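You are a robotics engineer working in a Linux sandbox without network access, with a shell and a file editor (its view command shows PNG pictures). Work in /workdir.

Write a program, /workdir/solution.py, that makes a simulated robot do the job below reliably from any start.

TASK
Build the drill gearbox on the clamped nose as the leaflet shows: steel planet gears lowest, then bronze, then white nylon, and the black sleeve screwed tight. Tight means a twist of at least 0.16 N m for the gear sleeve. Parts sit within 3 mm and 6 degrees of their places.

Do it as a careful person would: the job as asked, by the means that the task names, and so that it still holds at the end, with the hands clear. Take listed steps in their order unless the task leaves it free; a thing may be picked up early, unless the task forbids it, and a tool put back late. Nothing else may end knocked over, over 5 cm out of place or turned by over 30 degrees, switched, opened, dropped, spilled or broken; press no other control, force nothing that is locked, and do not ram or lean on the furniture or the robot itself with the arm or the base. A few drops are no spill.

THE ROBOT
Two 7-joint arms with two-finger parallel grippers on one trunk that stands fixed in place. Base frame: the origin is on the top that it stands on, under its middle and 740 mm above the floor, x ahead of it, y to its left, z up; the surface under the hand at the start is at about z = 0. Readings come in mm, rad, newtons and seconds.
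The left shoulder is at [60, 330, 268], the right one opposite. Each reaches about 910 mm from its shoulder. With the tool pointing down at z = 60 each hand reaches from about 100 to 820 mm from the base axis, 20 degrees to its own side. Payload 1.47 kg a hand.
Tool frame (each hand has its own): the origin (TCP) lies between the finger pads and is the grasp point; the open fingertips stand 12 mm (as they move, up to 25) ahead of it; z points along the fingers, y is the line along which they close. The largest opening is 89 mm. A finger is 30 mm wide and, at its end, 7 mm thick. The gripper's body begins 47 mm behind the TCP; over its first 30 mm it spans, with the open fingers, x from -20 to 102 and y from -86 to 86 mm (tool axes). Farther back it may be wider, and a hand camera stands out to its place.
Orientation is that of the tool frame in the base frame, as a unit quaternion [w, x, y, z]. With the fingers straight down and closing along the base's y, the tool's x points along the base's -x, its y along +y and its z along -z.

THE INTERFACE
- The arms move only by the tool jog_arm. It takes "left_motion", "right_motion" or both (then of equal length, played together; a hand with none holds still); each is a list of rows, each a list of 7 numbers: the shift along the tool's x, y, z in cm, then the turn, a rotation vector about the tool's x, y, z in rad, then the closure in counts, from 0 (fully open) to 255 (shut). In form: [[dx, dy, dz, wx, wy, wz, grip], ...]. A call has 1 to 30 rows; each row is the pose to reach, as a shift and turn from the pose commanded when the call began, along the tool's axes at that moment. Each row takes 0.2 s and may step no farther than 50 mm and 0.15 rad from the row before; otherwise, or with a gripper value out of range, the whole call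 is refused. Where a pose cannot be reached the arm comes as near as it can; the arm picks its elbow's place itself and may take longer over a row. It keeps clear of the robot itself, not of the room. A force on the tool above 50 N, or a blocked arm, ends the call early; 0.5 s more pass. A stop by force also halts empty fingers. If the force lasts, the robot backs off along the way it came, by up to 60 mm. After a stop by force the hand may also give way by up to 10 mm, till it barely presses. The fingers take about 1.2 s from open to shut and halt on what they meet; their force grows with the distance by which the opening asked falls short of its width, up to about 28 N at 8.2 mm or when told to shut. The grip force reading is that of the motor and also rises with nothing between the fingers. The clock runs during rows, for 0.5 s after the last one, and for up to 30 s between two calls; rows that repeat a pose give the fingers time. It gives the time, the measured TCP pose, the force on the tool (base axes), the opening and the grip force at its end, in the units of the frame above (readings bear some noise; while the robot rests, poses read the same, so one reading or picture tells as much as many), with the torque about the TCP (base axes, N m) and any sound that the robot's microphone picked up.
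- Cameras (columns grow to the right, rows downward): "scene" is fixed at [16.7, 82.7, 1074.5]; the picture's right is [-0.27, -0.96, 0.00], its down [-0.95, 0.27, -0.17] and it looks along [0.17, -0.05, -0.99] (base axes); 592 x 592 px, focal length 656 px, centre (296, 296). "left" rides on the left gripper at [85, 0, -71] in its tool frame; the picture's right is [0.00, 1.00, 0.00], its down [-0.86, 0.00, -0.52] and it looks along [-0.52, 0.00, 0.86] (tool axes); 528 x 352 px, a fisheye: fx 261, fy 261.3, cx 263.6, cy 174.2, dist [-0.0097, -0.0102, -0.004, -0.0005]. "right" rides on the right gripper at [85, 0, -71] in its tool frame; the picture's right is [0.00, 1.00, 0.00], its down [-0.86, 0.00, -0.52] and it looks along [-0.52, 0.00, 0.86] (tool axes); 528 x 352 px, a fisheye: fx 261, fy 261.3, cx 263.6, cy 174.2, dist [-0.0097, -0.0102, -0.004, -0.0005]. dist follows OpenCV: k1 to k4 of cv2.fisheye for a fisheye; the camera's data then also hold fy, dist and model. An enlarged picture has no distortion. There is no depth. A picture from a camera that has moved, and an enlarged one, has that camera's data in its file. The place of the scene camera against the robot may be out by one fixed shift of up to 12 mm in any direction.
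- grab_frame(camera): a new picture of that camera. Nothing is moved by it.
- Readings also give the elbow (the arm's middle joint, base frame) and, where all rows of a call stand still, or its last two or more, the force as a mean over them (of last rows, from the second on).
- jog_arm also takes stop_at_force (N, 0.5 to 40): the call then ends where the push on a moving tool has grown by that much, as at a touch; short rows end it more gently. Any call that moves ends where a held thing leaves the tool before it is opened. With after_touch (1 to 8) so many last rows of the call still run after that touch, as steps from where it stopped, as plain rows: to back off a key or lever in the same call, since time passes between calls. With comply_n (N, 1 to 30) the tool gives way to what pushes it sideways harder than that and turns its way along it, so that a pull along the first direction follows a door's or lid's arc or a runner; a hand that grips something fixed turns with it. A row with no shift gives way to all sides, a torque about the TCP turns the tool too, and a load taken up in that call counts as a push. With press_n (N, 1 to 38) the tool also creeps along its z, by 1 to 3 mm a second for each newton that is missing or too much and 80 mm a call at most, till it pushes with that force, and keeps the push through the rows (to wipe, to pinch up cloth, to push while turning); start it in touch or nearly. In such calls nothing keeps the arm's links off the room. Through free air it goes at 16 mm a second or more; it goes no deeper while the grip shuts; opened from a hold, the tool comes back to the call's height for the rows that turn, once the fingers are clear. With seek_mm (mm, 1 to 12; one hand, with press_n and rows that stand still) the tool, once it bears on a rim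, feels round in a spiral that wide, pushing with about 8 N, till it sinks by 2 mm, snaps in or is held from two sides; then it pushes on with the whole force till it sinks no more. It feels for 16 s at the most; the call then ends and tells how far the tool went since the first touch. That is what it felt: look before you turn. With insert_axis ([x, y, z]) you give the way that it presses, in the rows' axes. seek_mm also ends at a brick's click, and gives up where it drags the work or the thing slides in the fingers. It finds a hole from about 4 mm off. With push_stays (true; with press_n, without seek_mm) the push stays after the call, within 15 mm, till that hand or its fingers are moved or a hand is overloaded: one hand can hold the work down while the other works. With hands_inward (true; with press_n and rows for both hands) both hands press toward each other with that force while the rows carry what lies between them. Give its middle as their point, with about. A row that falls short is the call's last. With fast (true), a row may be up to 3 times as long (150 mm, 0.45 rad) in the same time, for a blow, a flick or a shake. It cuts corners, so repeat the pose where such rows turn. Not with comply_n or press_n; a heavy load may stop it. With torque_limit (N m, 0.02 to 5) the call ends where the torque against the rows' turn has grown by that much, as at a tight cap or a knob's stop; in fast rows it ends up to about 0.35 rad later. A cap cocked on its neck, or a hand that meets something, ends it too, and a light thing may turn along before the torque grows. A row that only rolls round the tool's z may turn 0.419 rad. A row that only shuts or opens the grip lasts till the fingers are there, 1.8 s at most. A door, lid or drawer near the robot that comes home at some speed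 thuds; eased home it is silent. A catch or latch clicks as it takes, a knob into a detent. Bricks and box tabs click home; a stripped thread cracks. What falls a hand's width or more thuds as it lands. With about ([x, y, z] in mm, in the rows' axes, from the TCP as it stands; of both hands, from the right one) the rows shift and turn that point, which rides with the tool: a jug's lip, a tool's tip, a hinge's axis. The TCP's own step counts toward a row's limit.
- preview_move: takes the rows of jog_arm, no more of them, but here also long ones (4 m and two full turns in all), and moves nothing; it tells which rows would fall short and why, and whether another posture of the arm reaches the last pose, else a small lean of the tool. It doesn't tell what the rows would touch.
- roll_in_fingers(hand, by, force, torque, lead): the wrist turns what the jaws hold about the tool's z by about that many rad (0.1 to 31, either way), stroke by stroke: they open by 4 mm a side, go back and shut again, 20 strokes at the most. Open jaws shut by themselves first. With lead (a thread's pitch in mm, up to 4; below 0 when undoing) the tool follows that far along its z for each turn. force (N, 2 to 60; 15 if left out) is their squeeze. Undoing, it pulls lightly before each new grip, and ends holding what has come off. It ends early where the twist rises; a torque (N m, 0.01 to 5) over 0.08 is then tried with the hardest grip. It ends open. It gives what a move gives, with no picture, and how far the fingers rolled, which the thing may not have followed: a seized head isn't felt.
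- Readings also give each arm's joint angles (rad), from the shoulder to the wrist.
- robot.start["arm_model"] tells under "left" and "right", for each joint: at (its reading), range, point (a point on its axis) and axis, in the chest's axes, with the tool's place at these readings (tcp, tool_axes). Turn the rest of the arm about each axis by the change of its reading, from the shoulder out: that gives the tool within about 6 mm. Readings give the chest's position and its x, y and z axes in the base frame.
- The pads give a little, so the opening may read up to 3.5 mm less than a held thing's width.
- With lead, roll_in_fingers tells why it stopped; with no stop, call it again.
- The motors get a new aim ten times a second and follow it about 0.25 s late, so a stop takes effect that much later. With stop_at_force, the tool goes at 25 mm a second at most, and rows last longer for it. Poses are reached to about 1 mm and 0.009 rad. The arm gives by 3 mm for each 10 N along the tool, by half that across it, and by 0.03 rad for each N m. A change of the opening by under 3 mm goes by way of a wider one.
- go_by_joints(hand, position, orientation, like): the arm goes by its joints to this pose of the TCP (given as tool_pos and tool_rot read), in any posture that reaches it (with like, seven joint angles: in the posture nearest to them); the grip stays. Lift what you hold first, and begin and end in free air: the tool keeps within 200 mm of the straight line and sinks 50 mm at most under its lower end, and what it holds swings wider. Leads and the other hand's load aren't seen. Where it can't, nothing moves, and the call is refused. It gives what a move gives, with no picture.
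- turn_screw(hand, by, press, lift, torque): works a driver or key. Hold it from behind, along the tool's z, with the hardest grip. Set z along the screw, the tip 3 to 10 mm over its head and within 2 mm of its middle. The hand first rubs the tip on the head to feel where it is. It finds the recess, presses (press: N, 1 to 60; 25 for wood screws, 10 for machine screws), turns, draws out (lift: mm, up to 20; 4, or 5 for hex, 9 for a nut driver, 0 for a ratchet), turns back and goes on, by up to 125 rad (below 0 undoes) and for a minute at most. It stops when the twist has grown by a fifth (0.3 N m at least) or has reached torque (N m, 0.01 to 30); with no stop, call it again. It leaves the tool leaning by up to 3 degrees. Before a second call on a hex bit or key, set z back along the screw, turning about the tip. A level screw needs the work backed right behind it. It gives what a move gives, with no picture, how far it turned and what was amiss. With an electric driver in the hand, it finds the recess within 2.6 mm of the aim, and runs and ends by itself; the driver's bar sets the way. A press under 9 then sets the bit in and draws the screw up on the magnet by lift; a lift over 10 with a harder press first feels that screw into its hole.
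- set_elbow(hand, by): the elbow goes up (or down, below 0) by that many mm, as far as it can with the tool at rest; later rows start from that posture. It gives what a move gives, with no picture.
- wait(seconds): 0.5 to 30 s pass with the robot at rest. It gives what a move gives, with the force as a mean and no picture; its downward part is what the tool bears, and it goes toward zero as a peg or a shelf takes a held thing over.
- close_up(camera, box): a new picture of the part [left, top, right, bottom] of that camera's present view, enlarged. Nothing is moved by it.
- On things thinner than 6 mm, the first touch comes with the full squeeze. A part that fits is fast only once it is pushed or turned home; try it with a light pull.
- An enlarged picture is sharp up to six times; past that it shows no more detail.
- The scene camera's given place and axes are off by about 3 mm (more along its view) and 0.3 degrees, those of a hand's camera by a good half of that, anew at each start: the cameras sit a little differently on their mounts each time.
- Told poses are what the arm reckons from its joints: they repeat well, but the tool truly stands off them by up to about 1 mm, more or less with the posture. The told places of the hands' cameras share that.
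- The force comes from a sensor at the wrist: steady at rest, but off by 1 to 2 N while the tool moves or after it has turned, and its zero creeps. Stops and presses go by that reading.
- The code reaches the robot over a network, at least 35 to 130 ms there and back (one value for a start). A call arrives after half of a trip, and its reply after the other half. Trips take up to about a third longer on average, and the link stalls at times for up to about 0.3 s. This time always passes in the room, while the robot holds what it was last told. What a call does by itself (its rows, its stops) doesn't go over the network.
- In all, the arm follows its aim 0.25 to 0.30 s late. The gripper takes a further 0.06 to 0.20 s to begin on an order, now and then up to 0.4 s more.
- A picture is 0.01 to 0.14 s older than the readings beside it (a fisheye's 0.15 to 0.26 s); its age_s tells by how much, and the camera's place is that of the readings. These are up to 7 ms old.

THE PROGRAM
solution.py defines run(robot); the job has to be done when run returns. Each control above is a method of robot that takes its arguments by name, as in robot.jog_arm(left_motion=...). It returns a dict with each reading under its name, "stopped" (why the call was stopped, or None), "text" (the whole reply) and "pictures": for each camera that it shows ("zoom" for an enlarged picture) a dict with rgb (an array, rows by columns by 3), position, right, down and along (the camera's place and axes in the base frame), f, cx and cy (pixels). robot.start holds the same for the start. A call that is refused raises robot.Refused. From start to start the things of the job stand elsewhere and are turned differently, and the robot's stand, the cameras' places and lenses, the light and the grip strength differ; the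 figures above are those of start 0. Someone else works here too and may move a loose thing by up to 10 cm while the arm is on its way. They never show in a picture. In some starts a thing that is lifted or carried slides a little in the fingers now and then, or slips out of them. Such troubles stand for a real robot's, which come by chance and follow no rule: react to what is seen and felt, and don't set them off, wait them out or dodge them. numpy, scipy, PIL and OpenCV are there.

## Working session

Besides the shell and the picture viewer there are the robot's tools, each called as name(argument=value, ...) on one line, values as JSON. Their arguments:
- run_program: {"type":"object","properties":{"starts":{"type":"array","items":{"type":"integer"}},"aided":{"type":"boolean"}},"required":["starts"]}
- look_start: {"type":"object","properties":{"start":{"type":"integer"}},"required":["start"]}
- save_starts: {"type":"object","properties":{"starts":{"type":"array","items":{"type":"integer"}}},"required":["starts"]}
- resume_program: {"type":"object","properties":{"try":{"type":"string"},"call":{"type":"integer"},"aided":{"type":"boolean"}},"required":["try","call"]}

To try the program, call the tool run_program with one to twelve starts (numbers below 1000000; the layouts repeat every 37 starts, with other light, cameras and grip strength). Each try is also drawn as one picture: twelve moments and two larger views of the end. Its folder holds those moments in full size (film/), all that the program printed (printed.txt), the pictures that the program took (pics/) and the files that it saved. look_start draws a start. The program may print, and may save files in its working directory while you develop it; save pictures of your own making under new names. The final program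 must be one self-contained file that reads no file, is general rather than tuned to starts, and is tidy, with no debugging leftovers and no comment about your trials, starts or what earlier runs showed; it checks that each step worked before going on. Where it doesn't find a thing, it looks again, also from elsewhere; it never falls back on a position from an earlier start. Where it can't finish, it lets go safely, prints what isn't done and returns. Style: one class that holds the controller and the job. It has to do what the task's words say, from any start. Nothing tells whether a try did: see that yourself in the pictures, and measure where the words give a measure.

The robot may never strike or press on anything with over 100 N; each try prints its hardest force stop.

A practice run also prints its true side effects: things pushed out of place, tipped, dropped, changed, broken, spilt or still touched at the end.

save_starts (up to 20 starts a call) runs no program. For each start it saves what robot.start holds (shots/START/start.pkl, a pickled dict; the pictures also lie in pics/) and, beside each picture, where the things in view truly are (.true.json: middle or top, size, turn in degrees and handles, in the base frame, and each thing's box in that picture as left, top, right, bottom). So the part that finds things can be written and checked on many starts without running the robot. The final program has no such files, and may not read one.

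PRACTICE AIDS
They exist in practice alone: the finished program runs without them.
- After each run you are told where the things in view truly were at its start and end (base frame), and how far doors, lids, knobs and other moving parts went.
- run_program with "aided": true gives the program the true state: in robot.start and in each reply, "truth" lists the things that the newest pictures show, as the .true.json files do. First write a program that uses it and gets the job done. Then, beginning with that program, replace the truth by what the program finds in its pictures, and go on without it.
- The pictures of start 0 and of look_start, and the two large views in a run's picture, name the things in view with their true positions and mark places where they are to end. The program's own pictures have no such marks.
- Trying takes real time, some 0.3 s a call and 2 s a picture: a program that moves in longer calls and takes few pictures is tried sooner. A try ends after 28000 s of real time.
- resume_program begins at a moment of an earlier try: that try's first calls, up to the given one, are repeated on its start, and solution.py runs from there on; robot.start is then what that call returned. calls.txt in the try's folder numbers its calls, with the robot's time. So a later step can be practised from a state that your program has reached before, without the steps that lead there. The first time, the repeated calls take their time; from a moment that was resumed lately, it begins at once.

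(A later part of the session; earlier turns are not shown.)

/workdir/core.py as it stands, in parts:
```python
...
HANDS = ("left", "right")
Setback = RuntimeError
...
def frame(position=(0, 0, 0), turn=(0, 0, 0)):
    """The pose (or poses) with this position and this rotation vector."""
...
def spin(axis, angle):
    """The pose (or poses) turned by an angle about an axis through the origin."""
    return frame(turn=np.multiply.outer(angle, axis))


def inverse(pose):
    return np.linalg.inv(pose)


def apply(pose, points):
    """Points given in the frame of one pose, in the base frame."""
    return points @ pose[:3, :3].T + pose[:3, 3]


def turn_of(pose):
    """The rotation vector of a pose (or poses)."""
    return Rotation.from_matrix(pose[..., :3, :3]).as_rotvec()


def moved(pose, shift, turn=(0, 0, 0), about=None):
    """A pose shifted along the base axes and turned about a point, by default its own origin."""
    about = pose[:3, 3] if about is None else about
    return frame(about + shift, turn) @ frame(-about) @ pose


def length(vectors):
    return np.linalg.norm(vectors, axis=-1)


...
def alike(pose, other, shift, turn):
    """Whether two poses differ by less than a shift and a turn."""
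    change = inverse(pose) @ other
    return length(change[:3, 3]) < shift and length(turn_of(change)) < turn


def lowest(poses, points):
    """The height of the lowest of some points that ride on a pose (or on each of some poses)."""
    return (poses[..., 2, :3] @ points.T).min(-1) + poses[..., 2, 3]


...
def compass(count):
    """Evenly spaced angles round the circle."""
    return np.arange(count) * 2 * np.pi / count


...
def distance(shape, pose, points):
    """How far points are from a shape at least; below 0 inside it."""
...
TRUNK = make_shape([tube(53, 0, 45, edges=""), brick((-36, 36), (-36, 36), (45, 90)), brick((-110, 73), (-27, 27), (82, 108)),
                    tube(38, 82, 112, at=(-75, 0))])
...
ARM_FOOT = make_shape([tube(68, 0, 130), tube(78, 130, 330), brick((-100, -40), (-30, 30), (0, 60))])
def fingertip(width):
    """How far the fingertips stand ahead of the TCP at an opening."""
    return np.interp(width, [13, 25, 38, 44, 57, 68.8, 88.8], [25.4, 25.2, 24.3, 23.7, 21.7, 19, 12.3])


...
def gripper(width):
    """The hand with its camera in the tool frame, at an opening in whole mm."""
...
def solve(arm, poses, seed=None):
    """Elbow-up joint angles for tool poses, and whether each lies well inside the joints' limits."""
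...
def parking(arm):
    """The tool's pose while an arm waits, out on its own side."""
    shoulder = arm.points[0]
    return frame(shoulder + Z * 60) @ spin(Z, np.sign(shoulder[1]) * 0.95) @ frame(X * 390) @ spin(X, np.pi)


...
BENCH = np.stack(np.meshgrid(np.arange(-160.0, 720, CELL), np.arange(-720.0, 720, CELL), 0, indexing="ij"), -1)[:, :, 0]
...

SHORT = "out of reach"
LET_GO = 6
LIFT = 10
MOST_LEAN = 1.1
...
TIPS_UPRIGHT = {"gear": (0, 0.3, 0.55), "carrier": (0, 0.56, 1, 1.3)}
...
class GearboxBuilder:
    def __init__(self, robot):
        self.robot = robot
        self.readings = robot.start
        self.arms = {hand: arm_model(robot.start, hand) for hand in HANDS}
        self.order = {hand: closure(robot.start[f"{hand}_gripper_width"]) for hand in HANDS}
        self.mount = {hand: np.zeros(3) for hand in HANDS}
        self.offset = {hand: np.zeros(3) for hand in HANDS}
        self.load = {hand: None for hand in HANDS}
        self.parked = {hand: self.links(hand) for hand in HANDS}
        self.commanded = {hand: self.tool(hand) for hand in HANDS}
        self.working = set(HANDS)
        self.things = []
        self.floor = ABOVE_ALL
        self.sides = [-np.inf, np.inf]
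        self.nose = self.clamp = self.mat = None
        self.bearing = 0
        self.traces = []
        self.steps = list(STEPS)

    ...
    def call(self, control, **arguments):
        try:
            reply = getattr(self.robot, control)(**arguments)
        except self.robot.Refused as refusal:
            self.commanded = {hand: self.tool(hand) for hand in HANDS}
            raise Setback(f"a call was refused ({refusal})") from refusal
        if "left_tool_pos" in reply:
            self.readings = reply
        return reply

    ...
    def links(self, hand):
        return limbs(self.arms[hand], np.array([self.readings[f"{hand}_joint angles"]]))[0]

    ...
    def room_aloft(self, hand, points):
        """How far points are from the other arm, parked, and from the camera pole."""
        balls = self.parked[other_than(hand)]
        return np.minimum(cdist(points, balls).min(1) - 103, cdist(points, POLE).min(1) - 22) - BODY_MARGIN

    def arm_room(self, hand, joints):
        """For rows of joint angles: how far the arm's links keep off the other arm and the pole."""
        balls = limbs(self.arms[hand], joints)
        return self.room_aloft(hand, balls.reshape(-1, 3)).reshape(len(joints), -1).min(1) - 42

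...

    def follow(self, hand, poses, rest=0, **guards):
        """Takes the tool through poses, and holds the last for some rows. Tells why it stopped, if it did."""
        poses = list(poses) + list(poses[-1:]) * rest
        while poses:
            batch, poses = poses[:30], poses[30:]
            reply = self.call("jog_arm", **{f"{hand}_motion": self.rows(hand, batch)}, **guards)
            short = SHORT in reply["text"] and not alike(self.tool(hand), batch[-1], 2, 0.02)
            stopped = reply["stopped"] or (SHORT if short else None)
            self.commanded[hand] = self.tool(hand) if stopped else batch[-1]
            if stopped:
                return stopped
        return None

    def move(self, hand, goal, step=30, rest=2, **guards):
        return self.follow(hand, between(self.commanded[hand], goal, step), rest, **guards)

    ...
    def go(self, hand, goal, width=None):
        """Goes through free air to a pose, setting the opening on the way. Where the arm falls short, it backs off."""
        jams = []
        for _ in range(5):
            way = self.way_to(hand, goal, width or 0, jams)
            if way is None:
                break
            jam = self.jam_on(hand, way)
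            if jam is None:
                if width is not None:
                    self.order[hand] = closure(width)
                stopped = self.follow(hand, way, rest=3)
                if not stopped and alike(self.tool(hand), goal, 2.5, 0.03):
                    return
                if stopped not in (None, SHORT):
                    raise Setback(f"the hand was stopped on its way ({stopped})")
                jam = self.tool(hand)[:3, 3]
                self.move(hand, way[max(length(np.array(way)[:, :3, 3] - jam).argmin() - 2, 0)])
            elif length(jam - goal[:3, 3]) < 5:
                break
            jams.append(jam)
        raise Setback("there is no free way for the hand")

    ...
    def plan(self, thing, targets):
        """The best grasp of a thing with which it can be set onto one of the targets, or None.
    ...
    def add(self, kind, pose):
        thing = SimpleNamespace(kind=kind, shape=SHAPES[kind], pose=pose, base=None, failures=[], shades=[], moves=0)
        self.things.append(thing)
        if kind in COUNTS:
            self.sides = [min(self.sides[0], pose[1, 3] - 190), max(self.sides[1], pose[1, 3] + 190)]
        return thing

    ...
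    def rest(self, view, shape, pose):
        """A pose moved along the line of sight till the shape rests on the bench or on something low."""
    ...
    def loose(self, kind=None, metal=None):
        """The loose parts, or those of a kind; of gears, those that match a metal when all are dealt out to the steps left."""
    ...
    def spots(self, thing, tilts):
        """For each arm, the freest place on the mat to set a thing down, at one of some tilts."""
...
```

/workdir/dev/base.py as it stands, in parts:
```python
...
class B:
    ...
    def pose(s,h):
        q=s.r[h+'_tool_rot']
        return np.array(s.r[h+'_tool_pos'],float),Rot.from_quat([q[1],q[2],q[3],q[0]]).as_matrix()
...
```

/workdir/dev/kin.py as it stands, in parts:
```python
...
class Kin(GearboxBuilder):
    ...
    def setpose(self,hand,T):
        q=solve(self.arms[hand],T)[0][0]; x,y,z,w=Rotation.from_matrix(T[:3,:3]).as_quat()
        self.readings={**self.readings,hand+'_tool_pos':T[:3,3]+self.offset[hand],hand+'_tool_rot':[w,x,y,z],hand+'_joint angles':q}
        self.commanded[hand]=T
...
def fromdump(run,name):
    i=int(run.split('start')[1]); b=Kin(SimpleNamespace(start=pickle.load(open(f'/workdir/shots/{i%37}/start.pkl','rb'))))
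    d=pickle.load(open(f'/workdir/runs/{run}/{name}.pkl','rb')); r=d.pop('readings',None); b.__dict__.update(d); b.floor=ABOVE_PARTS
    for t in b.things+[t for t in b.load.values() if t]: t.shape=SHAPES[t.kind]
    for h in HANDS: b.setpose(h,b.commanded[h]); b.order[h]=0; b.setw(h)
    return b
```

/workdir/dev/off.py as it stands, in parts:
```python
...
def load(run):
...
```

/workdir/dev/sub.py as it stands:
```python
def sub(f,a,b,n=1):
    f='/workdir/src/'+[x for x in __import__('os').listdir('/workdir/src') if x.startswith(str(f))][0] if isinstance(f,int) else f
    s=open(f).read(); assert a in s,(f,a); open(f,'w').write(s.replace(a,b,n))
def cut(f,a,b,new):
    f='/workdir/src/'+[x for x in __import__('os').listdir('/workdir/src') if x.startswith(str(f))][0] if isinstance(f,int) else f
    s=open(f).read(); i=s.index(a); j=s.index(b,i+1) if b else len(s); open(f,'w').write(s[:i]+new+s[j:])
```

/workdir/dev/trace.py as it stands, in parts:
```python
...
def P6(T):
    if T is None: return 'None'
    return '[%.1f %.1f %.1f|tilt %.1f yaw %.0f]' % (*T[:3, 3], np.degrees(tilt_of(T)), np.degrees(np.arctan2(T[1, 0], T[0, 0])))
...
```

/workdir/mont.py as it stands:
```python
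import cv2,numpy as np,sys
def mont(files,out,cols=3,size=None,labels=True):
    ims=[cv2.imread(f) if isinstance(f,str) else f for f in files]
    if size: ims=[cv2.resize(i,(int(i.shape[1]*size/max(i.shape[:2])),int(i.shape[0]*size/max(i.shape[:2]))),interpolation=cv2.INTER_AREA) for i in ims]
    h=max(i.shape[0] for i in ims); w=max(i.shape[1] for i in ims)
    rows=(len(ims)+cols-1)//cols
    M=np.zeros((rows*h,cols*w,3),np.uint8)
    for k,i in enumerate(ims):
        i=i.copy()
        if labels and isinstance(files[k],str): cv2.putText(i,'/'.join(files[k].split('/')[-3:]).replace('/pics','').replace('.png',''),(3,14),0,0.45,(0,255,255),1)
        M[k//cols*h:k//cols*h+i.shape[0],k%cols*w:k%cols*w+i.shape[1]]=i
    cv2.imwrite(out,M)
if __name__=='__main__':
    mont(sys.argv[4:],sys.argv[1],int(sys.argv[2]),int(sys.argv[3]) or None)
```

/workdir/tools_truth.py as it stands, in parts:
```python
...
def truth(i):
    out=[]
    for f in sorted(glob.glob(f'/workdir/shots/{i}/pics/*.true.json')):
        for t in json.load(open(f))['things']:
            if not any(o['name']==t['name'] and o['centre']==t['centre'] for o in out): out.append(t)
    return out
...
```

```bash
cd /workdir; grep -v '^  #' runs/036_start47/log.txt | awk '/STEP \(.gear., .steel/{n++} n==3' | cut -c1-200 | head -50; python3 - <<'E'
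import pickle
for i in (10,11):
    s=pickle.load(open(f'/workdir/shots/{i}/start.pkl','rb')); print(list(s)); print(s['text'][-400:])
E
```

```text
STEP ('gear', 'steel') 
plan gear [89.3 242.9 0.0|tilt 0.4 yaw 8] 0.7s None
plan gear [89.3 242.9 0.0|tilt 0.4 yaw 8] 0.7s None
plan gear [89.3 242.9 0.0|tilt 0.4 yaw 8] 0.5s None
plan gear [115.8 187.2 0.0|tilt 0.2 yaw 6] 2.2s ('right', 'cost 1.61', '[115.7 187.4 29.4|tilt 14.8 yaw -45]', 23.0)
refit gear [115.8 187.2 0.0|tilt 0.2 yaw 6] -> [115.7 187.9 0.0|tilt 0.1 yaw 6] 0.92
plan gear [115.7 187.9 0.0|tilt 0.1 yaw 6] 0.9s ('right', 'cost 1.06', '[115.6 188.1 29.4|tilt 14.9 yaw -60]', 23.0)
SETBACK the hand was stopped on its way (stopped in row 1 (right hand): the held thing left the tool; the commanded pose is now the measured one)
FOUND gear [113.2 173.8 0.1|tilt 0.5 yaw 4] 0.91 0.85 188
MISSING [] total 1044 mount [ 0.52 -1.42  1.4 ] [ 2.44  0.72 -4.28] offset [-0.64 -0.85  0.  ]
plan gear [89.3 242.9 0.0|tilt 0.4 yaw 8] 0.4s None
plan gear [89.3 242.9 0.0|tilt 0.4 yaw 8] 0.4s None
plan gear [89.3 242.9 0.0|tilt 0.4 yaw 8] 0.4s None
plan gear [113.2 173.8 0.1|tilt 0.5 yaw 4] 2.3s ('left', 'cost 1.39', '[113.4 173.8 29.5|tilt 15.3 yaw -75]', 23.0)
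refit gear [113.2 173.8 0.1|tilt 0.5 yaw 4] -> [113.7 174.9 0.0|tilt 0.1 yaw 4] 0.96
plan gear [113.7 174.9 0.0|tilt 0.1 yaw 4] 1.6s ('left', 'cost 1.23', '[113.7 175.0 29.4|tilt 15.1 yaw -75]', 23.0)
SETBACK there is no free way for the hand
SETBACK the hand was stopped on its way (stopped in row 1 (left hand): the held thing left the tool; the commanded pose is now the measured one)
FOUND gear [329.0 80.0 0.0|tilt 0.3 yaw 3] 0.93 0.85 242
MISSING [] total 1129 mount [ 0.52 -1.42  1.4 ] [ 2.44  0.72 -4.28] offset [-0.64 -0.85  0.  ]
plan gear [89.3 242.9 0.0|tilt 0.4 yaw 8] 0.4s None
plan gear [89.3 242.9 0.0|tilt 0.4 yaw 8] 0.6s None
plan gear [89.3 242.9 0.0|tilt 0.4 yaw 8] 0.5s None
FOUND gear [88.6 243.5 0.0|tilt 0.3 yaw 8] 0.82 0.77 248
MISSING [] total 1136 mount [ 0.52 -1.42  1.4 ] [ 2.44  0.72 -4.28] offset [-0.64 -0.85  0.  ]
SETBACK the gear can't be reached
plan gear [88.6 243.5 0.0|tilt 0.3 yaw 8] 0.9s None
plan gear [88.6 243.5 0.0|tilt 0.3 yaw 8] 0.6s None
plan gear [88.6 243.5 0.0|tilt 0.3 yaw 8] 0.6s None
CONFIRM gear [89.7 243.3 0.0|tilt 0.3 yaw 8] 0.65 252
FOUND gear [89.3 243.0 0.0|tilt 0.1 yaw 8] 0.95 0.65 255
MISSING [] total 1175 mount [ 0.52 -1.42  1.4 ] [ 2.44  0.72 -4.28] offset [-0.64 -0.85  0.  ]
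SETBACK the gear can't be reached
plan gear [89.3 243.0 0.0|tilt 0.1 yaw 8] 0.5s None
plan gear [89.3 243.0 0.0|tilt 0.1 yaw 8] 0.8s None
plan gear [89.3 243.0 0.0|tilt 0.1 yaw 8] 0.4s None
FOUND gear [89.3 243.1 0.0|tilt 0.2 yaw 8] 0.86 0.85 258
MISSING [] total 1181 mount [ 0.52 -1.42  1.4 ] [ 2.44  0.72 -4.28] offset [-0.64 -0.85  0.  ]
SETBACK the gear can't be reached
plan gear [89.3 243.1 0.0|tilt 0.2 yaw 8] 0.4s None
plan gear [89.3 243.1 0.0|tilt 0.2 yaw 8] 0.5s None
plan gear [89.3 243.1 0.0|tilt 0.2 yaw 8] 0.4s None
FOUND gear [89.3 243.0 0.0|tilt 0.3 yaw 8] 0.85 0.77 261
MISSING [] total 1186 mount [ 0.52 -1.42  1.4 ] [ 2.44  0.72 -4.28] offset [-0.64 -0.85  0.  ]
SETBACK the gear can't be reached
plan gear [89.3 243.0 0.0|tilt 0.3 yaw 8] 0.4s None
plan gear [89.3 243.0 0.0|tilt 0.3 yaw 8] 0.4s None
plan gear [89.3 243.0 0.0|tilt 0.3 yaw 8] 0.5s None
FOUND gear [89.3 243.3 0.0|tilt 0.3 yaw 8] 0.84 0.77 264
MISSING [] total 1192 mount [ 0.52 -1.42  1.4 ] [ 2.44  0.72 -4.28] offset [-0.64 -0.85  0.  ]
['stopped', 'text', 'clock', 'left_tool_pos', 'left_tool_rot', 'left_wrist_force', 'left_wrist_torque', 'left_gripper_width', 'left_finger_force', 'left_joint angles', 'left_elbow', 'right_tool_pos', 'right_tool_rot', 'right_wrist_force', 'right_wrist_torque', 'right_gripper_width', 'right_finger_force', 'right_joint angles', 'right_elbow', 'chest position', 'chest axes', 'pictures', 'arm_model']
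ght_tool_pos: [461.8, -26.0, 307.1]
right_tool_rot: [0.0, 0.0, 1.0, 0.0]
right_wrist_force: [0.0, 0.0, 0.0]
right_wrist_torque: [0.0, 0.0, 0.0]
right_gripper_width: 88.8
right_finger_force: 0.1
right_joint angles: [0.504, 0.084, 0.15, 1.714, -0.014, 1.344, -2.484]
right_elbow: [123.1, -286.1, 556.1]
chest position: [-0.1, -0.1, 268.1]
chest axes: [[1.0, 0.0, 0.0], [0.0, 1.0, 0.0], [0.0, 0.0, 1.0]]
['stopped', 'text', 'clock', 'left_tool_pos', 'left_tool_rot', 'left_wrist_force', 'left_wrist_torque', 'left_gripper_width', 'left_finger_force', 'left_joint angles', 'left_elbow', 'right_tool_pos', 'right_tool_rot', 'right_wrist_force', 'right_wrist_torque', 'right_gripper_width', 'right_finger_force', 'right_joint angles', 'right_elbow', 'chest position', 'chest axes', 'pictures', 'arm_model']
_pos: [440.9, -139.3, 292.6]
right_tool_rot: [0.0, -0.001, 1.0, 0.0]
right_wrist_force: [0.0, 0.0, 0.0]
right_wrist_torque: [0.0, 0.0, 0.0]
right_gripper_width: 88.8
right_finger_force: 0.0
right_joint angles: [1.456, -0.297, -0.878, 2.04, -0.236, 1.3, -2.48]
right_elbow: [94.0, -388.1, 557.8]
chest position: [0.1, -0.1, 267.8]
chest axes: [[1.0, 0.0004, 0.0], [-0.0004, 1.0, 0.0], [0.0, 0.0, 1.0]]
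```

```bash
cd /workdir; for r in 036_start47 036_start42 032_start37; do grep -n "head pan" runs/$r/log.txt | head -2 | cut -c1-200; grep -o "head pan, tilt: [^]]*" runs/$r/log.txt | sort | uniq -c; grep -c "jog_" runs/$r/log.txt; done; ls runs/036_start47/ runs/036_start47/pics | head -20; ls runs/036_start47/film
```

```text
3:  #2 jog_ l n23 2.4s [286.3 647.1 327.9|tilt 0.2 yaw 54] F [-0.2, -0.9, 0.1] Tz 0.06 w 88.9 0.0 q3 -0.29 ['head pan, tilt: [0.063, 1.155]']
5:  #4 jog_ r n30 3.2s [374.7 -594.7 336.6|tilt 0.8 yaw -19] F [-0.4, 0.2, 0.6] Tz -0.01 w 88.9 0.0 q3 -0.41 ['head pan, tilt: [0.063, 1.155]']
    136 head pan, tilt: [0.063, 1.155
140
3:  #2 jog_ l n23 3.8s [286.8 647.0 328.2|tilt 0.3 yaw 55] F [0.0, -1.3, -0.4] Tz -0.01 w 88.9 0.1 q3 -0.24 ['head pan, tilt: [-0.059, 1.077]']
5:  #4 jog_ r n30 4.7s [378.3 -584.1 326.6|tilt 0.3 yaw -19] F [-0.1, -0.5, 0.3] Tz 0.01 w 88.9 0.0 q3 -0.55 ['head pan, tilt: [-0.059, 1.077]']
     35 head pan, tilt: [-0.059, 1.077
35
2:  #1 jog_ l n23 3.2s [287.1 646.8 327.8|tilt 0.3 yaw 55] F [-10.1, -1.4, 4.8] Tz 0.04 w 88.8 0.0 q3 0.17 ['head pan, tilt: [0.061, 1.173]']
3:  #2 jog_ r n30 4.6s [377.5 -593.0 331.7|tilt 0.5 yaw -18] F [1.0, -0.8, -1.1] Tz -0.01 w 88.8 0.1 q3 -0.42 ['head pan, tilt: [0.061, 1.173]']
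    263 head pan, tilt: [0.061, 1.173
276
runs/036_start47/:
calls.txt
film
film.png
log.txt
pics
printed.txt
s00.pkl
s01.pkl
s02.pkl
s03.pkl
solution.py
v008.pkl
v011.pkl
v015.pkl
v018.pkl
v024.pkl
v027.pkl
v030.pkl
v033.pkl
00_0s.png
01_29s.png
02_58s.png
03_80s.png
04_105s.png
05_133s.png
06_186s.png
07_292s.png
08_363s.png
09_451s.png
10_558s.png
11_674s.png
```

View /workdir/runs/036_start47/film.png

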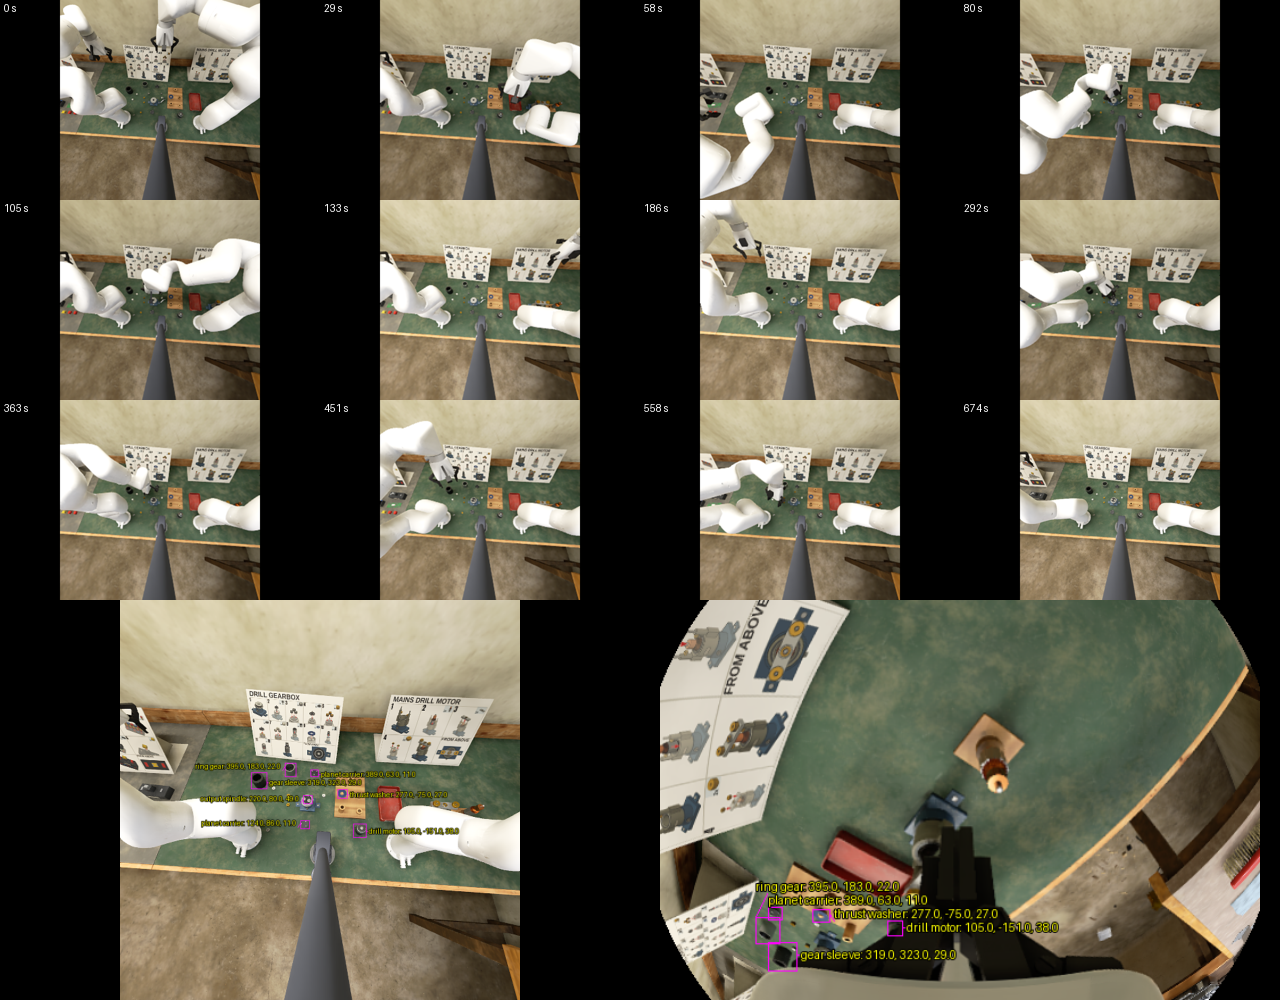

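```bash
cd /workdir; sed -n 1,6p runs/032_start37/log.txt | cut -c1-200; cat > dev/u1.py <<'E'
from kin import *
b=fromdump('036_start47','s03')
for t in b.loose(): print(t.kind,P6(t.pose))
g=min(b.loose('gear'),key=lambda t:length(t.pose[:3,3]-[89,243,0]))
b.things=[t for t in b.things if t is g or not (t.kind=='gear' and t.base is None)]
print(b.sides, b.working)
shape=g.shape
# which constraint binds
for hand in HANDS:
  for lean in np.radians([0,15,30,45,60]):
    best=[]
    for yaw in compass(24):
      for side in (0,8.5,-8.5,11.5,-11.5):
        pad=X*side+Z*(fingertip(14)-shape.bite)
        tool=frame(g.pose[:3,3])@spin(Z,yaw)@frame(Z*shape.hold)@spin(Y,lean)@spin(X,np.pi)@frame(-pad)
        for s in (1,-1):
            tool=frame(g.pose[:3,3])@spin(Z,yaw)@frame(Z*shape.hold)@spin(Y,s*lean)@spin(X,np.pi)@frame(-pad)
            if lowest(tool,gripper(14).corners)<.9: continue
            q,ok=solve(b.arms[hand],tool)
            if not ok[0]: continue
            pts=apply(tool,gripper(19).coarse)
            own=min(distance(ARM_FOOT,frame(b.arms['left'].points[0]*[1,1,0]),pts))-8-6*(hand=='left')
            hi=pts[pts[:,2]>70]
            best.append((min(own,b.room_aloft(hand,hi).min(),b.arm_room(hand,q)[0]),own,b.room_aloft(hand,hi).min(),b.arm_room(hand,q)[0],np.degrees(yaw),s,side))
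    print(hand,round(np.degrees(lean)),len(best),np.round(max(best),1) if best else None)
E
./py u1.py
```

```text
WALL 04:23:01
  #1 jog_ l n23 3.2s [287.1 646.8 327.8|tilt 0.3 yaw 55] F [-10.1, -1.4, 4.8] Tz 0.04 w 88.8 0.0 q3 0.17 ['head pan, tilt: [0.061, 1.173]']
  #2 jog_ r n30 4.6s [377.5 -593.0 331.7|tilt 0.5 yaw -18] F [1.0, -0.8, -1.1] Tz -0.01 w 88.8 0.1 q3 -0.42 ['head pan, tilt: [0.061, 1.173]']
  #3 jog_ r n9 2.1s [286.9 -648.0 327.9|tilt 0.1 yaw -54] F [0.7, -0.1, -1.0] Tz -0.01 w 88.8 0.1 q3 -0.47 ['head pan, tilt: [0.061, 1.173]']
  #4 jog_ r n12 2.0s [75.9 -459.3 319.5|tilt 1.8 yaw -90] F [0.6, -0.5, -0.8] Tz -0.01 w 88.8 0.0 q3 -0.23 ['head pan, tilt: [0.061, 1.173]']
  #6 jog_ r n13 2.2s [309.2 -396.4 314.4|tilt 15.4 yaw -30] F [0.8, -0.3, -1.0] Tz -0.02 w 88.8 0.0 q3 0.07 ['head pan, tilt: [0.061, 1.173]']
sleeve [318.33 322.62 0.19|tilt 0.4 yaw 0.4]
washer [275.89 -74.72 26.48|tilt 0.2 yaw -0.6]
gear [115.81 187.19 0.02|tilt 0.2 yaw 6.1]
gear [260.47 176.71 0.05|tilt 0.4 yaw 17.5]
gear [89.32 242.86 0.05|tilt 0.4 yaw 8.5]
gear [213.10 171.65 0.05|tilt 0.4 yaw 10.8]
gear [294.05 252.63 0.00|tilt 0.0 yaw -1.4]
motor [104.00 -150.90 0.02|tilt 0.2 yaw -1.5]
carrier [388.55 62.94 0.10|tilt 1.0 yaw 60.4]
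carrier [122.79 86.66 0.22|tilt 2.1 yaw 96.4]
gear [270.30 10.32 0.03|tilt 0.1 yaw 13.2]
gear [235.79 284.01 0.02|tilt 0.1 yaw 9.5]
ring [394.96 182.55 0.10|tilt 0.2 yaw -4.1]
[np.float64(-340.895049279967), np.float64(512.6186899765356)] {'left'}
left 0 0 None
left 15 0 None
left 30 0 None
left 45 12 [-11.4 -11.4  92.6 103.7 285.    1.   11.5]
left 60 0 None
right 0 210 [-72.5 -47.4 -72.5 -70.3  90.    1.   11.5]
right 15 88 [-34.6 -33.2 -32.6 -34.6  75.   -1.   -8.5]
right 30 37 [-10.6 -10.6  12.6  14.6 300.    1.   11.5]
right 45 28 [ -7.1  -7.1  43.7  52.2 300.    1.   11.5]
right 60 11 [ -2.2  -2.2  28.   98.  120.   -1.  -11.5]
```

```bash
cd /workdir; grep -l "true.json\|truth" dev/*.py; cat dev/aid.py | head -40; cat dev/k2.py | head -50; cat tools_truth.py
```

```text
dev/aid.py
dev/base.py
dev/det.py
dev/det2.py
dev/e11.py
dev/e12.py
dev/e13.py
dev/e5.py
dev/e6.py
dev/e9.py
dev/off.py
dev/t2.py
dev/t7.py
dev/trace.py

def from_truth(b, i, nose):
    import sys; sys.path.insert(0, '/workdir')
    from tools_truth import truth
    def thing(kind, pose, metal=None):
        t = SimpleNamespace(kind=kind, shape=SHAPES[kind], pose=pose, metal=metal, failures=[]); b.things.append(t); return t
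    b.nose = thing('nose', frame([*nose, 0])); b.clamp = thing('clamp', frame([*nose, 0]))
    for t in truth(i):
        kind = KIND.get(t['name'], 'gear')
        th = thing(kind, frame([*t['centre'][:2], 25.3 if kind == 'washer' else 0], Z * np.radians(t['yaw'])), t['name'].split()[0])
        if kind == 'washer': thing('block', frame([*t['centre'][:2], 0], Z * -0.047))
        if kind == 'carrier' and t['tilt'] > 20:
            th.pose = frame([t['centre'][0], t['centre'][1], 10.5]) @ spin(X, -0.56) @ frame(-Z * 10.5)
def parts(b, kind, metal=None):
    return [t for t in b.things if t.kind == kind and metal in (None, t.metal) and not hasattr(t, 'base')]
def verify(b, hand, th, target):
    seat = frame(apply(target.base.pose, target.local))
    view = b.picture(hand, apply(seat, th.shape.middle), th.shape.size + 14)
    pose, support = locate(view, th.shape, [seat], spread(2, .7, X, Y), [1, 1, 2, .05, .05, .3], b.blockers(seat[:3, 3], [th, b.clamp]))
    LOG('VERIFY', th.kind, P6(pose), 'seat', P6(seat), '%.2f' % support, [(t['name'][:8], t['centre'], t['tilt']) for t in (getattr(b, 'truth', None) or []) if t['centre'][2] > 45][-2:])
    th.pose = pose; th.base = target.base
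def step(b, kind, base, metal=None):
    th = parts(b, kind, metal)[0]; t = _time.time()
    hand = b.pick(th, b.seats(kind, base)); LOG('picked', kind, hand, P6(th.pose), P6(th.in_hand))
    target = b.insert(hand, b.seats(kind, base))
    b.let_go(hand, 25 + (th.shape.skin[:, 2].max() - th.shape.hold)); verify(b, hand, th, target); LOG('step took %.1f' % (_time.time() - t), _spent)
    return th
def dump(b, name):
    _pickle.dump(dict(things=b.things, mount=b.mount, order=b.order, working=b.working, parked=b.parked, nose=b.nose, clamp=b.clamp), open(name + '.pkl', 'wb')); LOG('DUMP', name, _N[0])
def restore(b, path):
    b.__dict__.update(_pickle.load(open(path, 'rb')))
    for t in b.things: t.shape = SHAPES[t.kind]
from kin import *
b=fromdump('031_start26','s01'); seats=b.seats('gear',b.base_for('gear'))
th=[t for t in b.loose('gear','steel') if t.pose[0,3]<100][0]
g=b.plan(th,seats); b.travel(g.hand,g.standoff,g.opening); b.pick(th,g); w=b.placement(g.hand,th.shape,th.in_hand,seats)
goal=moved(w.tool,Z*w.target.hover); hand=g.hand
print(b.tool(hand),goal,b.joints(hand),solve(b.arms[hand],goal))
pts=np.vstack([gripper(14).coarse,apply(th.in_hand,th.shape.skin)])
print(b.clearance(hand,[b.tool(hand),goal],pts), b.arm_room(hand,np.array([b.joints(hand),solve(b.arms[hand],goal)[0][0]])))
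sw=core.shortest_way
def dbg(nodes,free):
    print(len(nodes),free(nodes).astype(int)); return sw(nodes,free)
core.shortest_way=dbg
print(b.way_to(hand,goal))
for d in (X,Y,-Y,Z,-b.tool(hand)[:3,2]):
    print(d,b.clearance(hand,frame(np.outer(np.arange(0,100,10),d))@b.tool(hand),pts))
import json,glob,numpy as np
def truth(i):
    out=[]
    for f in sorted(glob.glob(f'/workdir/shots/{i}/pics/*.true.json')):
        for t in json.load(open(f))['things']:
            if not any(o['name']==t['name'] and o['centre']==t['centre'] for o in out): out.append(t)
    return out
if __name__=='__main__':
  for i in range(37):
    T=truth(i)
    print('==',i,len(T))
    for t in T:
        if 'planet gear' in t['name'] and t['tilt']==0 and t['centre'][2]==5: continue
        print('   ',t['name'],t['centre'],'yaw',t['yaw'],'tilt',t['tilt'],t['foot_top_z'],[k for k in t if k not in('name','centre','size','yaw','tilt','foot_top_z','box')] or '')
```

```bash
cd /workdir; cat > dev/u2.py <<'E'
from off import *
from tools_truth import truth
rows=[]
for i in range(37):
    T=truth(i); seen=[]
    for t in T:
        c=np.array(t['centre'],float)
        if any(t['name']==n and length(c-p)<3 for n,p in seen): continue
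        seen.append((t['name'],c))
        r=min(length(c[:2]-[60,s*330]) for s in (1,-1)); m=length(c[:2])
        d=distance(TRUNK,frame(),np.array([[c[0],c[1],95.]]))[0]
        rad={'planet gear':7}.get(t['name'].split(' ',1)[-1],t['size'][0]/2)
        if r<135 or m<125: rows.append((i,t['name'],c.round().tolist(),'r %.0f mast %.0f plate %.0f'%(r,m,d),t['tilt']))
    if len(seen)<16: print(i,len(seen))
for r in rows: print(*r)
E
./py u2.py
```

```text
0 gear sleeve [43.0, 201.0, 29.0] r 130 mast 206 plate 156 0
1 planet carrier [179.0, -284.0, 11.0] r 128 mast 336 plate 278 32
2 steel planet gear [19.0, -222.0, 5.0] r 116 mast 223 plate 176 0
2 steel planet gear [117.0, 20.0, 5.0] r 315 mast 119 plate 44 0
3 bronze planet gear [137.0, 239.0, 5.0] r 119 mast 275 plate 221 0
4 steel planet gear [113.0, 31.0, 5.0] r 304 mast 117 plate 40 0
5 steel planet gear [109.0, 37.0, 5.0] r 297 mast 115 plate 37 0
5 gear sleeve [28.0, 112.0, 29.0] r 220 mast 115 plate 76 0
6 steel planet gear [111.0, 54.0, 5.0] r 281 mast 123 plate 47 0
6 nylon planet gear [86.0, -49.0, 5.0] r 282 mast 99 plate 26 0
6 ring gear [87.0, 230.0, 22.0] r 104 mast 246 plate 193 0
7 planet carrier [92.0, -52.0, 11.0] r 280 mast 106 plate 31 0
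8 bronze planet gear [71.0, 87.0, 5.0] r 243 mast 112 plate 60 0
9 nylon planet gear [116.0, 18.0, 5.0] r 317 mast 117 plate 43 0
10 steel planet gear [89.0, 243.0, 5.0] r 92 mast 259 plate 206 0
12 nylon planet gear [66.0, 103.0, 5.0] r 227 mast 122 plate 72 0
12 gear sleeve [34.0, 200.0, 29.0] r 133 mast 203 plate 155 0
13 bronze planet gear [82.0, -80.0, 5.0] r 251 mast 115 plate 54 0
13 bronze planet gear [44.0, -103.0, 5.0] r 228 mast 112 plate 68 0
14 bronze planet gear [78.0, -255.0, 5.0] r 77 mast 267 plate 214 0
14 planet carrier [104.0, -423.0, 11.0] r 103 mast 436 plate 383 0
15 output spindle [111.0, -22.0, 27.0] r 312 mast 113 plate 38 0
15 steel planet gear [125.0, 220.0, 5.0] r 128 mast 253 plate 200 0
15 bronze planet gear [82.0, 207.0, 5.0] r 125 mast 223 plate 170 0
16 bronze planet gear [40.0, -93.0, 5.0] r 238 mast 101 plate 57 0
16 nylon planet gear [58.0, -46.0, 5.0] r 284 mast 74 plate 19 0
17 bronze planet gear [-46.0, 71.0, 5.0] r 280 mast 85 plate 37 0
17 planet carrier [159.0, -256.0, 11.0] r 124 mast 301 plate 245 180
18 steel planet gear [81.0, 64.0, 5.0] r 267 mast 103 plate 38 0
18 drill motor [109.0, -9.0, 38.0] r 325 mast 109 plate 36 0
19 nylon planet gear [105.0, 242.0, 5.0] r 99 mast 264 plate 211 0
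19 nylon planet gear [118.0, 20.0, 5.0] r 315 mast 120 plate 45 0
20 bronze planet gear [94.0, -15.0, 5.0] r 317 mast 95 plate 21 0
20 bronze planet gear [130.0, -281.0, 5.0] r 85 mast 310 plate 257 0
21 bronze planet gear [9.0, -96.0, 5.0] r 239 mast 96 plate 60 0
21 nylon planet gear [79.0, 91.0, 5.0] r 240 mast 121 plate 64 0
22 output spindle [176.0, -304.0, 27.0] r 119 mast 351 plate 296 0
22 steel planet gear [90.0, 13.0, 5.0] r 318 mast 91 plate 17 0
22 steel planet gear [70.0, -34.0, 5.0] r 296 mast 78 plate 7 0
22 nylon planet gear [67.0, 222.0, 5.0] r 108 mast 232 plate 179 0
23 output spindle [126.0, -248.0, 27.0] r 105 mast 278 plate 225 0
23 bronze planet gear [77.0, -35.0, 5.0] r 295 mast 85 plate 9 0
24 steel planet gear [107.0, 29.0, 5.0] r 305 mast 111 plate 34 0
24 drill motor [89.0, -199.0, 38.0] r 134 mast 218 plate 165 0
25 output spindle [110.0, -22.0, 27.0] r 312 mast 112 plate 37 0
26 steel planet gear [79.0, 16.0, 5.0] r 315 mast 81 plate 6 0
26 planet carrier [177.0, -272.0, 11.0] r 131 mast 325 plate 266 180
27 bronze planet gear [146.0, 292.0, 5.0] r 94 mast 326 plate 273 0
27 ring gear [108.0, 14.0, 22.0] r 320 mast 109 plate 35 0
28 planet carrier [141.0, -240.0, 11.0] r 121 mast 278 plate 224 0
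28 bronze planet gear [37.0, 65.0, 5.0] r 266 mast 75 plate 29 0
28 drill motor [109.0, 22.0, 22.0] r 312 mast 111 plate 36 96
29 planet carrier [101.0, -240.0, 11.0] r 99 mast 260 plate 207 0
29 bronze planet gear [90.0, 222.0, 5.0] r 112 mast 240 plate 187 0
30 steel planet gear [124.0, -253.0, 5.0] r 100 mast 282 plate 229 0
30 bronze planet gear [3.0, -108.0, 5.0] r 229 mast 108 plate 72 0
30 planet carrier [92.0, -203.0, 11.0] r 131 mast 223 plate 170 0
30 nylon planet gear [110.0, 42.0, 5.0] r 292 mast 118 plate 40 0
31 nylon planet gear [103.0, -5.0, 5.0] r 328 mast 103 plate 30 0
32 nylon planet gear [169.0, 284.0, 5.0] r 118 mast 330 plate 274 0
33 bronze planet gear [98.0, 216.0, 5.0] r 120 mast 237 plate 184 0
34 output spindle [113.0, 22.0, 27.0] r 313 mast 115 plate 40 0
34 steel planet gear [133.0, 226.0, 5.0] r 127 mast 262 plate 208 0
35 steel planet gear [57.0, 207.0, 5.0] r 123 mast 215 plate 162 0
35 nylon planet gear [70.0, 60.0, 5.0] r 270 mast 92 plate 33 0
36 output spindle [139.0, -223.0, 13.0] r 133 mast 263 plate 207 72
36 bronze planet gear [112.0, 206.0, 5.0] r 134 mast 234 plate 181 0
```

```bash
cd /workdir; cat > dev/u3.py <<'E'
from kin import *
from tools_truth import truth
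import sys
KIND = {'output spindle': 'spindle', 'planet carrier': 'carrier', 'ring gear': 'ring', 'thrust washer': 'washer', 'drill motor': 'motor', 'gear sleeve': 'sleeve'}
def bare():
    b=fromdump('036_start47','s03')
    b.things=[]; b.sides=[-700,700]
    for h in HANDS:
        b.setpose(h,parking(b.arms[h])); b.parked[h]=b.links(h)
    b.working=set(); b.mat=np.ones_like(b.mat)&(BENCH[...,0]>100)&(BENCH[...,0]<450)
    return b
def tight():
  for i in range(37):
    seen=[]
    for t in truth(i):
        c=np.array(t['centre'],float)
        if any(t['name']==n and length(c-p)<3 for n,p in seen): continue
        seen.append((t['name'],c))
        r=min(length(c[:2]-[60,s*330]) for s in (1,-1)); m=length(c[:2])
        if (r<130 or m<118) and t['tilt']<10: yield i,KIND.get(t['name'],'gear'),c,r,m
if __name__=='__main__':
  b=bare()
  for i,kind,c,r,m in tight():
    b.things=[]; th=b.add(kind,frame([c[0],c[1],0])); b.sides=[-700,700]
    t0=time.time(); g=b.plan(th,b.spots(th,TIPS_UPRIGHT.get(kind,(0,))))
    print(i,kind,c[:2],'r %.0f m %.0f'%(r,m),g and (g.hand,'%.2f'%g.cost,P6(g.tool@spin(X,np.pi))),'%.1fs'%(time.time()-t0))
E
./py u3.py
```

```text
2 gear [  19. -222.] r 116 m 223 ('left', '1.85', '[18.53 -221.19 31.41|tilt 30.0 yaw 120.0]') 0.5s
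3 gear [137. 239.] r 119 m 275 ('left', '1.75', '[137.66 238.34 31.41|tilt 30.0 yaw -45.0]') 0.4s
4 gear [113.  31.] r 304 m 117 ('left', '1.31', '[112.85 31.04 29.39|tilt 15.0 yaw -15.0]') 0.7s
5 gear [109.  37.] r 297 m 115 ('left', '1.31', '[108.85 37.04 29.39|tilt 15.0 yaw -15.0]') 0.8s
5 sleeve [ 28. 112.] r 220 m 115 ('right', '0.69', '[28.00 112.00 71.59|tilt 0.0 yaw 90.0]') 0.5s
6 gear [ 86. -49.] r 282 m 99 ('left', '1.30', '[85.92 -48.86 29.39|tilt 15.0 yaw -60.0]') 0.7s
6 ring [ 87. 230.] r 104 m 246 ('right', '1.48', '[90.23 224.40 44.20|tilt 30.0 yaw -60.0]') 0.6s
7 carrier [ 92. -52.] r 280 m 106 ('left', '1.01', '[92.00 -57.25 30.91|tilt 15.0 yaw -90.0]') 2.3s
8 gear [71. 87.] r 243 m 112 ('right', '0.82', '[71.00 93.00 28.58|tilt 0.0 yaw 90.0]') 0.3s
9 gear [116.  18.] r 317 m 117 ('left', '1.31', '[115.85 18.04 29.39|tilt 15.0 yaw -15.0]') 0.8s
10 gear [ 89. 243.] r 92 m 259 None 0.2s
13 gear [ 82. -80.] r 251 m 115 ('right', '0.91', '[80.45 -85.80 28.58|tilt 0.0 yaw 75.0]') 0.4s
13 gear [  44. -103.] r 228 m 112 ('left', '0.66', '[44.00 -103.00 28.58|tilt 0.0 yaw -90.0]') 0.2s
14 gear [  78. -255.] r 77 m 267 None 0.2s
14 carrier [ 104. -423.] r 103 m 436 ('right', '1.55', '[106.48 -427.29 31.88|tilt 30.0 yaw -60.0]') 0.3s
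15 spindle [111. -22.] r 312 m 113 ('left', '0.71', '[111.00 -22.00 60.30|tilt 0.0 yaw -15.0]') 0.4s
15 gear [125. 220.] r 128 m 253 ('left', '1.74', '[125.66 219.34 31.41|tilt 30.0 yaw -45.0]') 0.5s
15 gear [ 82. 207.] r 125 m 223 ('left', '1.79', '[82.24 206.10 31.41|tilt 30.0 yaw -75.0]') 0.5s
16 gear [ 40. -93.] r 238 m 101 ('left', '0.66', '[40.00 -93.00 28.58|tilt 0.0 yaw -90.0]') 0.2s
16 gear [ 58. -46.] r 284 m 74 None 0.4s
17 gear [-46.  71.] r 280 m 85 ('left', '2.21', '[-46.47 71.81 31.41|tilt 30.0 yaw 120.0]') 0.5s
18 gear [81. 64.] r 267 m 103 ('right', '1.32', '[81.00 63.84 29.39|tilt 15.0 yaw 90.0]') 0.8s
18 motor [109.  -9.] r 325 m 109 ('left', '0.72', '[109.00 -9.00 63.30|tilt 0.0 yaw 0.0]') 0.3s
19 gear [105. 242.] r 99 m 264 ('right', '2.83', '[108.64 235.70 30.33|tilt 45.0 yaw -60.0]') 0.3s
20 gear [ 94. -15.] r 317 m 95 ('left', '1.68', '[93.84 -15.00 29.39|tilt 15.0 yaw 0.0]') 0.8s
20 gear [ 130. -281.] r 85 m 310 None 0.2s
21 gear [  9. -96.] r 239 m 96 ('right', '1.09', '[4.76 -100.24 28.58|tilt 0.0 yaw -135.0]') 0.7s
22 spindle [ 176. -304.] r 119 m 351 ('right', '1.29', '[185.15 -304.00 57.85|tilt 30.0 yaw 0.0]') 0.4s
22 gear [90. 13.] r 318 m 91 ('left', '1.77', '[90.93 13.00 31.41|tilt 30.0 yaw 0.0]') 0.7s
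22 gear [ 70. -34.] r 296 m 78 ('left', '3.52', '[82.67 -37.39 27.65|tilt 60.0 yaw 165.0]') 0.4s
22 gear [ 67. 222.] r 108 m 232 ('left', '2.31', '[67.00 214.73 30.33|tilt 45.0 yaw -90.0]') 0.5s
23 spindle [ 126. -248.] r 105 m 278 ('right', '1.40', '[132.47 -241.53 57.85|tilt 30.0 yaw 45.0]') 0.4s
23 gear [ 77. -35.] r 295 m 85 ('left', '2.17', '[83.30 -38.64 30.33|tilt 45.0 yaw -30.0]') 0.7s
24 gear [107.  29.] r 305 m 111 ('left', '1.32', '[106.84 29.00 29.39|tilt 15.0 yaw 0.0]') 0.7s
25 spindle [110. -22.] r 312 m 112 ('left', '0.71', '[110.00 -22.00 60.30|tilt 0.0 yaw -15.0]') 0.4s
26 gear [79. 16.] r 315 m 81 ('left', '2.56', '[86.02 17.88 30.33|tilt 45.0 yaw 15.0]') 0.5s
27 gear [146. 292.] r 94 m 326 ('right', '3.62', '[157.36 285.44 27.65|tilt 60.0 yaw 150.0]') 0.3s
27 ring [108.  14.] r 320 m 109 ('left', '0.72', '[108.00 14.00 45.93|tilt 0.0 yaw 0.0]') 0.4s
28 carrier [ 141. -240.] r 121 m 278 ('right', '1.20', '[144.50 -236.50 31.88|tilt 30.0 yaw 45.0]') 1.4s
28 gear [37. 65.] r 266 m 75 None 0.4s
29 carrier [ 101. -240.] r 99 m 260 ('left', '1.51', '[103.48 -235.71 31.88|tilt 30.0 yaw 60.0]') 0.6s
29 gear [ 90. 222.] r 112 m 240 ('left', '1.83', '[90.24 221.10 31.41|tilt 30.0 yaw -75.0]') 0.4s
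30 gear [ 124. -253.] r 100 m 282 ('left', '2.60', '[129.14 -247.86 30.33|tilt 45.0 yaw 45.0]') 0.3s
30 gear [   3. -108.] r 229 m 108 ('right', '0.91', '[3.00 -108.00 28.58|tilt 0.0 yaw 165.0]') 0.9s
30 gear [110.  42.] r 292 m 118 ('left', '1.31', '[109.85 42.04 29.39|tilt 15.0 yaw -15.0]') 0.8s
31 gear [103.  -5.] r 328 m 103 ('left', '1.47', '[102.84 -5.00 29.39|tilt 15.0 yaw 0.0]') 0.7s
32 gear [169. 284.] r 118 m 330 ('left', '1.71', '[169.90 283.76 31.41|tilt 30.0 yaw -15.0]') 0.4s
33 gear [ 98. 216.] r 120 m 237 ('left', '1.79', '[98.47 215.19 31.41|tilt 30.0 yaw -60.0]') 0.4s
34 spindle [113.  22.] r 313 m 115 ('left', '0.72', '[113.00 22.00 60.30|tilt 0.0 yaw 0.0]') 0.4s
34 gear [133. 226.] r 127 m 262 ('left', '1.73', '[133.66 225.34 31.41|tilt 30.0 yaw -45.0]') 0.4s
35 gear [ 57. 207.] r 123 m 215 ('left', '1.81', '[57.00 206.07 31.41|tilt 30.0 yaw -90.0]') 0.5s
35 gear [70. 60.] r 270 m 92 ('right', '1.33', '[69.96 59.85 29.39|tilt 15.0 yaw 75.0]') 0.5s
```

```bash
cd /workdir
cat > dev/ed.py <<'E'
from sub import *
sub(6,'''        self.commanded = {hand: self.tool(hand) for hand in HANDS}
        self.working = set(HANDS)
''','''        self.commanded, self.doubt = {}, {}
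        for hand in HANDS:
            self.start_anew(hand)
        self.working = set(HANDS)
''')
sub(6,'''            self.commanded = {hand: self.tool(hand) for hand in HANDS}
            raise Setback(f"a call''','''            raise Setback(f"a call''')
cut(6,'    def follow(self','    def move(self','''    def start_anew(self, hand):
        """Takes the measured pose for the commanded one, as the robot does after a stop."""
        self.commanded[hand], self.doubt[hand] = self.tool(hand), SCATTER

    def track(self, hand, pose, settled):
        """Notes a new commanded pose. Rows are relative, so a small error of the last one is carried
        along and grows with the way; a Kalman filter takes it out again where the tool is at rest."""
        lever = np.eye(6)
        lever[:3, 3:] = np.cross((pose - self.commanded[hand])[:3, 3], np.eye(3))
        doubt = lever @ self.doubt[hand] @ lever.T + SCATTER / 50
        gain = doubt @ np.linalg.inv(doubt + SCATTER) * settled
        error = gain @ [*(self.tool(hand) - pose)[:3, 3], *turn_of(self.tool(hand) @ inverse(pose))]
        self.commanded[hand], self.doubt[hand] = moved(pose, error[:3], error[3:]), doubt - gain @ doubt

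    def follow(self, hand, poses, rest=0, **guards):
        """Takes the tool through poses, and holds the last for some rows. Tells why it stopped, if it did."""
        poses = list(poses) + list(poses[-1:]) * rest
        while poses:
            batch, poses = poses[:30], poses[30:]
            reply = self.call("jog_arm", **{f"{hand}_motion": self.rows(hand, batch)}, **guards)
            short = SHORT in reply["text"]
            if reply["stopped"] or short:
                self.start_anew(hand)
            else:
                self.track(hand, batch[-1], rest > 1 and not poses)
            if reply["stopped"] or short and not alike(self.tool(hand), batch[-1], 8, 0.04):
                return reply["stopped"] or SHORT
        return None

''')
sub(6,'''                stopped = self.follow(hand, way, rest=3)
                if not stopped and alike(self.tool(hand), goal, 2.5, 0.03):
''','''                stopped = self.follow(hand, way, rest=3)
                if not stopped and not alike(self.commanded[hand], goal, 1.5, 0.015):
                    stopped = self.move(hand, goal)
                if not stopped and alike(self.tool(hand), goal, 3, 0.03):
''')
sub(5,'SHORT = "out of reach"\n','SHORT = "out of reach"\nSCATTER = np.diag([0.5] * 3 + [0.004] * 3) ** 2\n')
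sub(9,'        self.commanded[hand] = self.tool(hand)\n','        self.start_anew(hand)\n')
E
./py ed.py; python3 - <<'E'
import numpy as np
d=np.array([1.,2,3]); th=np.array([.3,-.2,.5]); print(np.cross(d,np.eye(3))@th, np.cross(th,d))
E
grep -n DUMP runs/036_start47/log.txt; cat dev/sub.py
```

```text
[-1.6 -0.4  0.8] [-1.6 -0.4  0.8]
90:DUMP s00 95
116:DUMP s01 115
144:DUMP s02 136
179:DUMP s03 161
def sub(f,a,b,n=1):
    f='/workdir/src/'+[x for x in __import__('os').listdir('/workdir/src') if x.startswith(str(f))][0] if isinstance(f,int) else f
    s=open(f).read(); assert a in s,(f,a); open(f,'w').write(s.replace(a,b,n))
def cut(f,a,b,new):
    f='/workdir/src/'+[x for x in __import__('os').listdir('/workdir/src') if x.startswith(str(f))][0] if isinstance(f,int) else f
    s=open(f).read(); i=s.index(a); j=s.index(b,i+1) if b else len(s); open(f,'w').write(s[:i]+new+s[j:])
```

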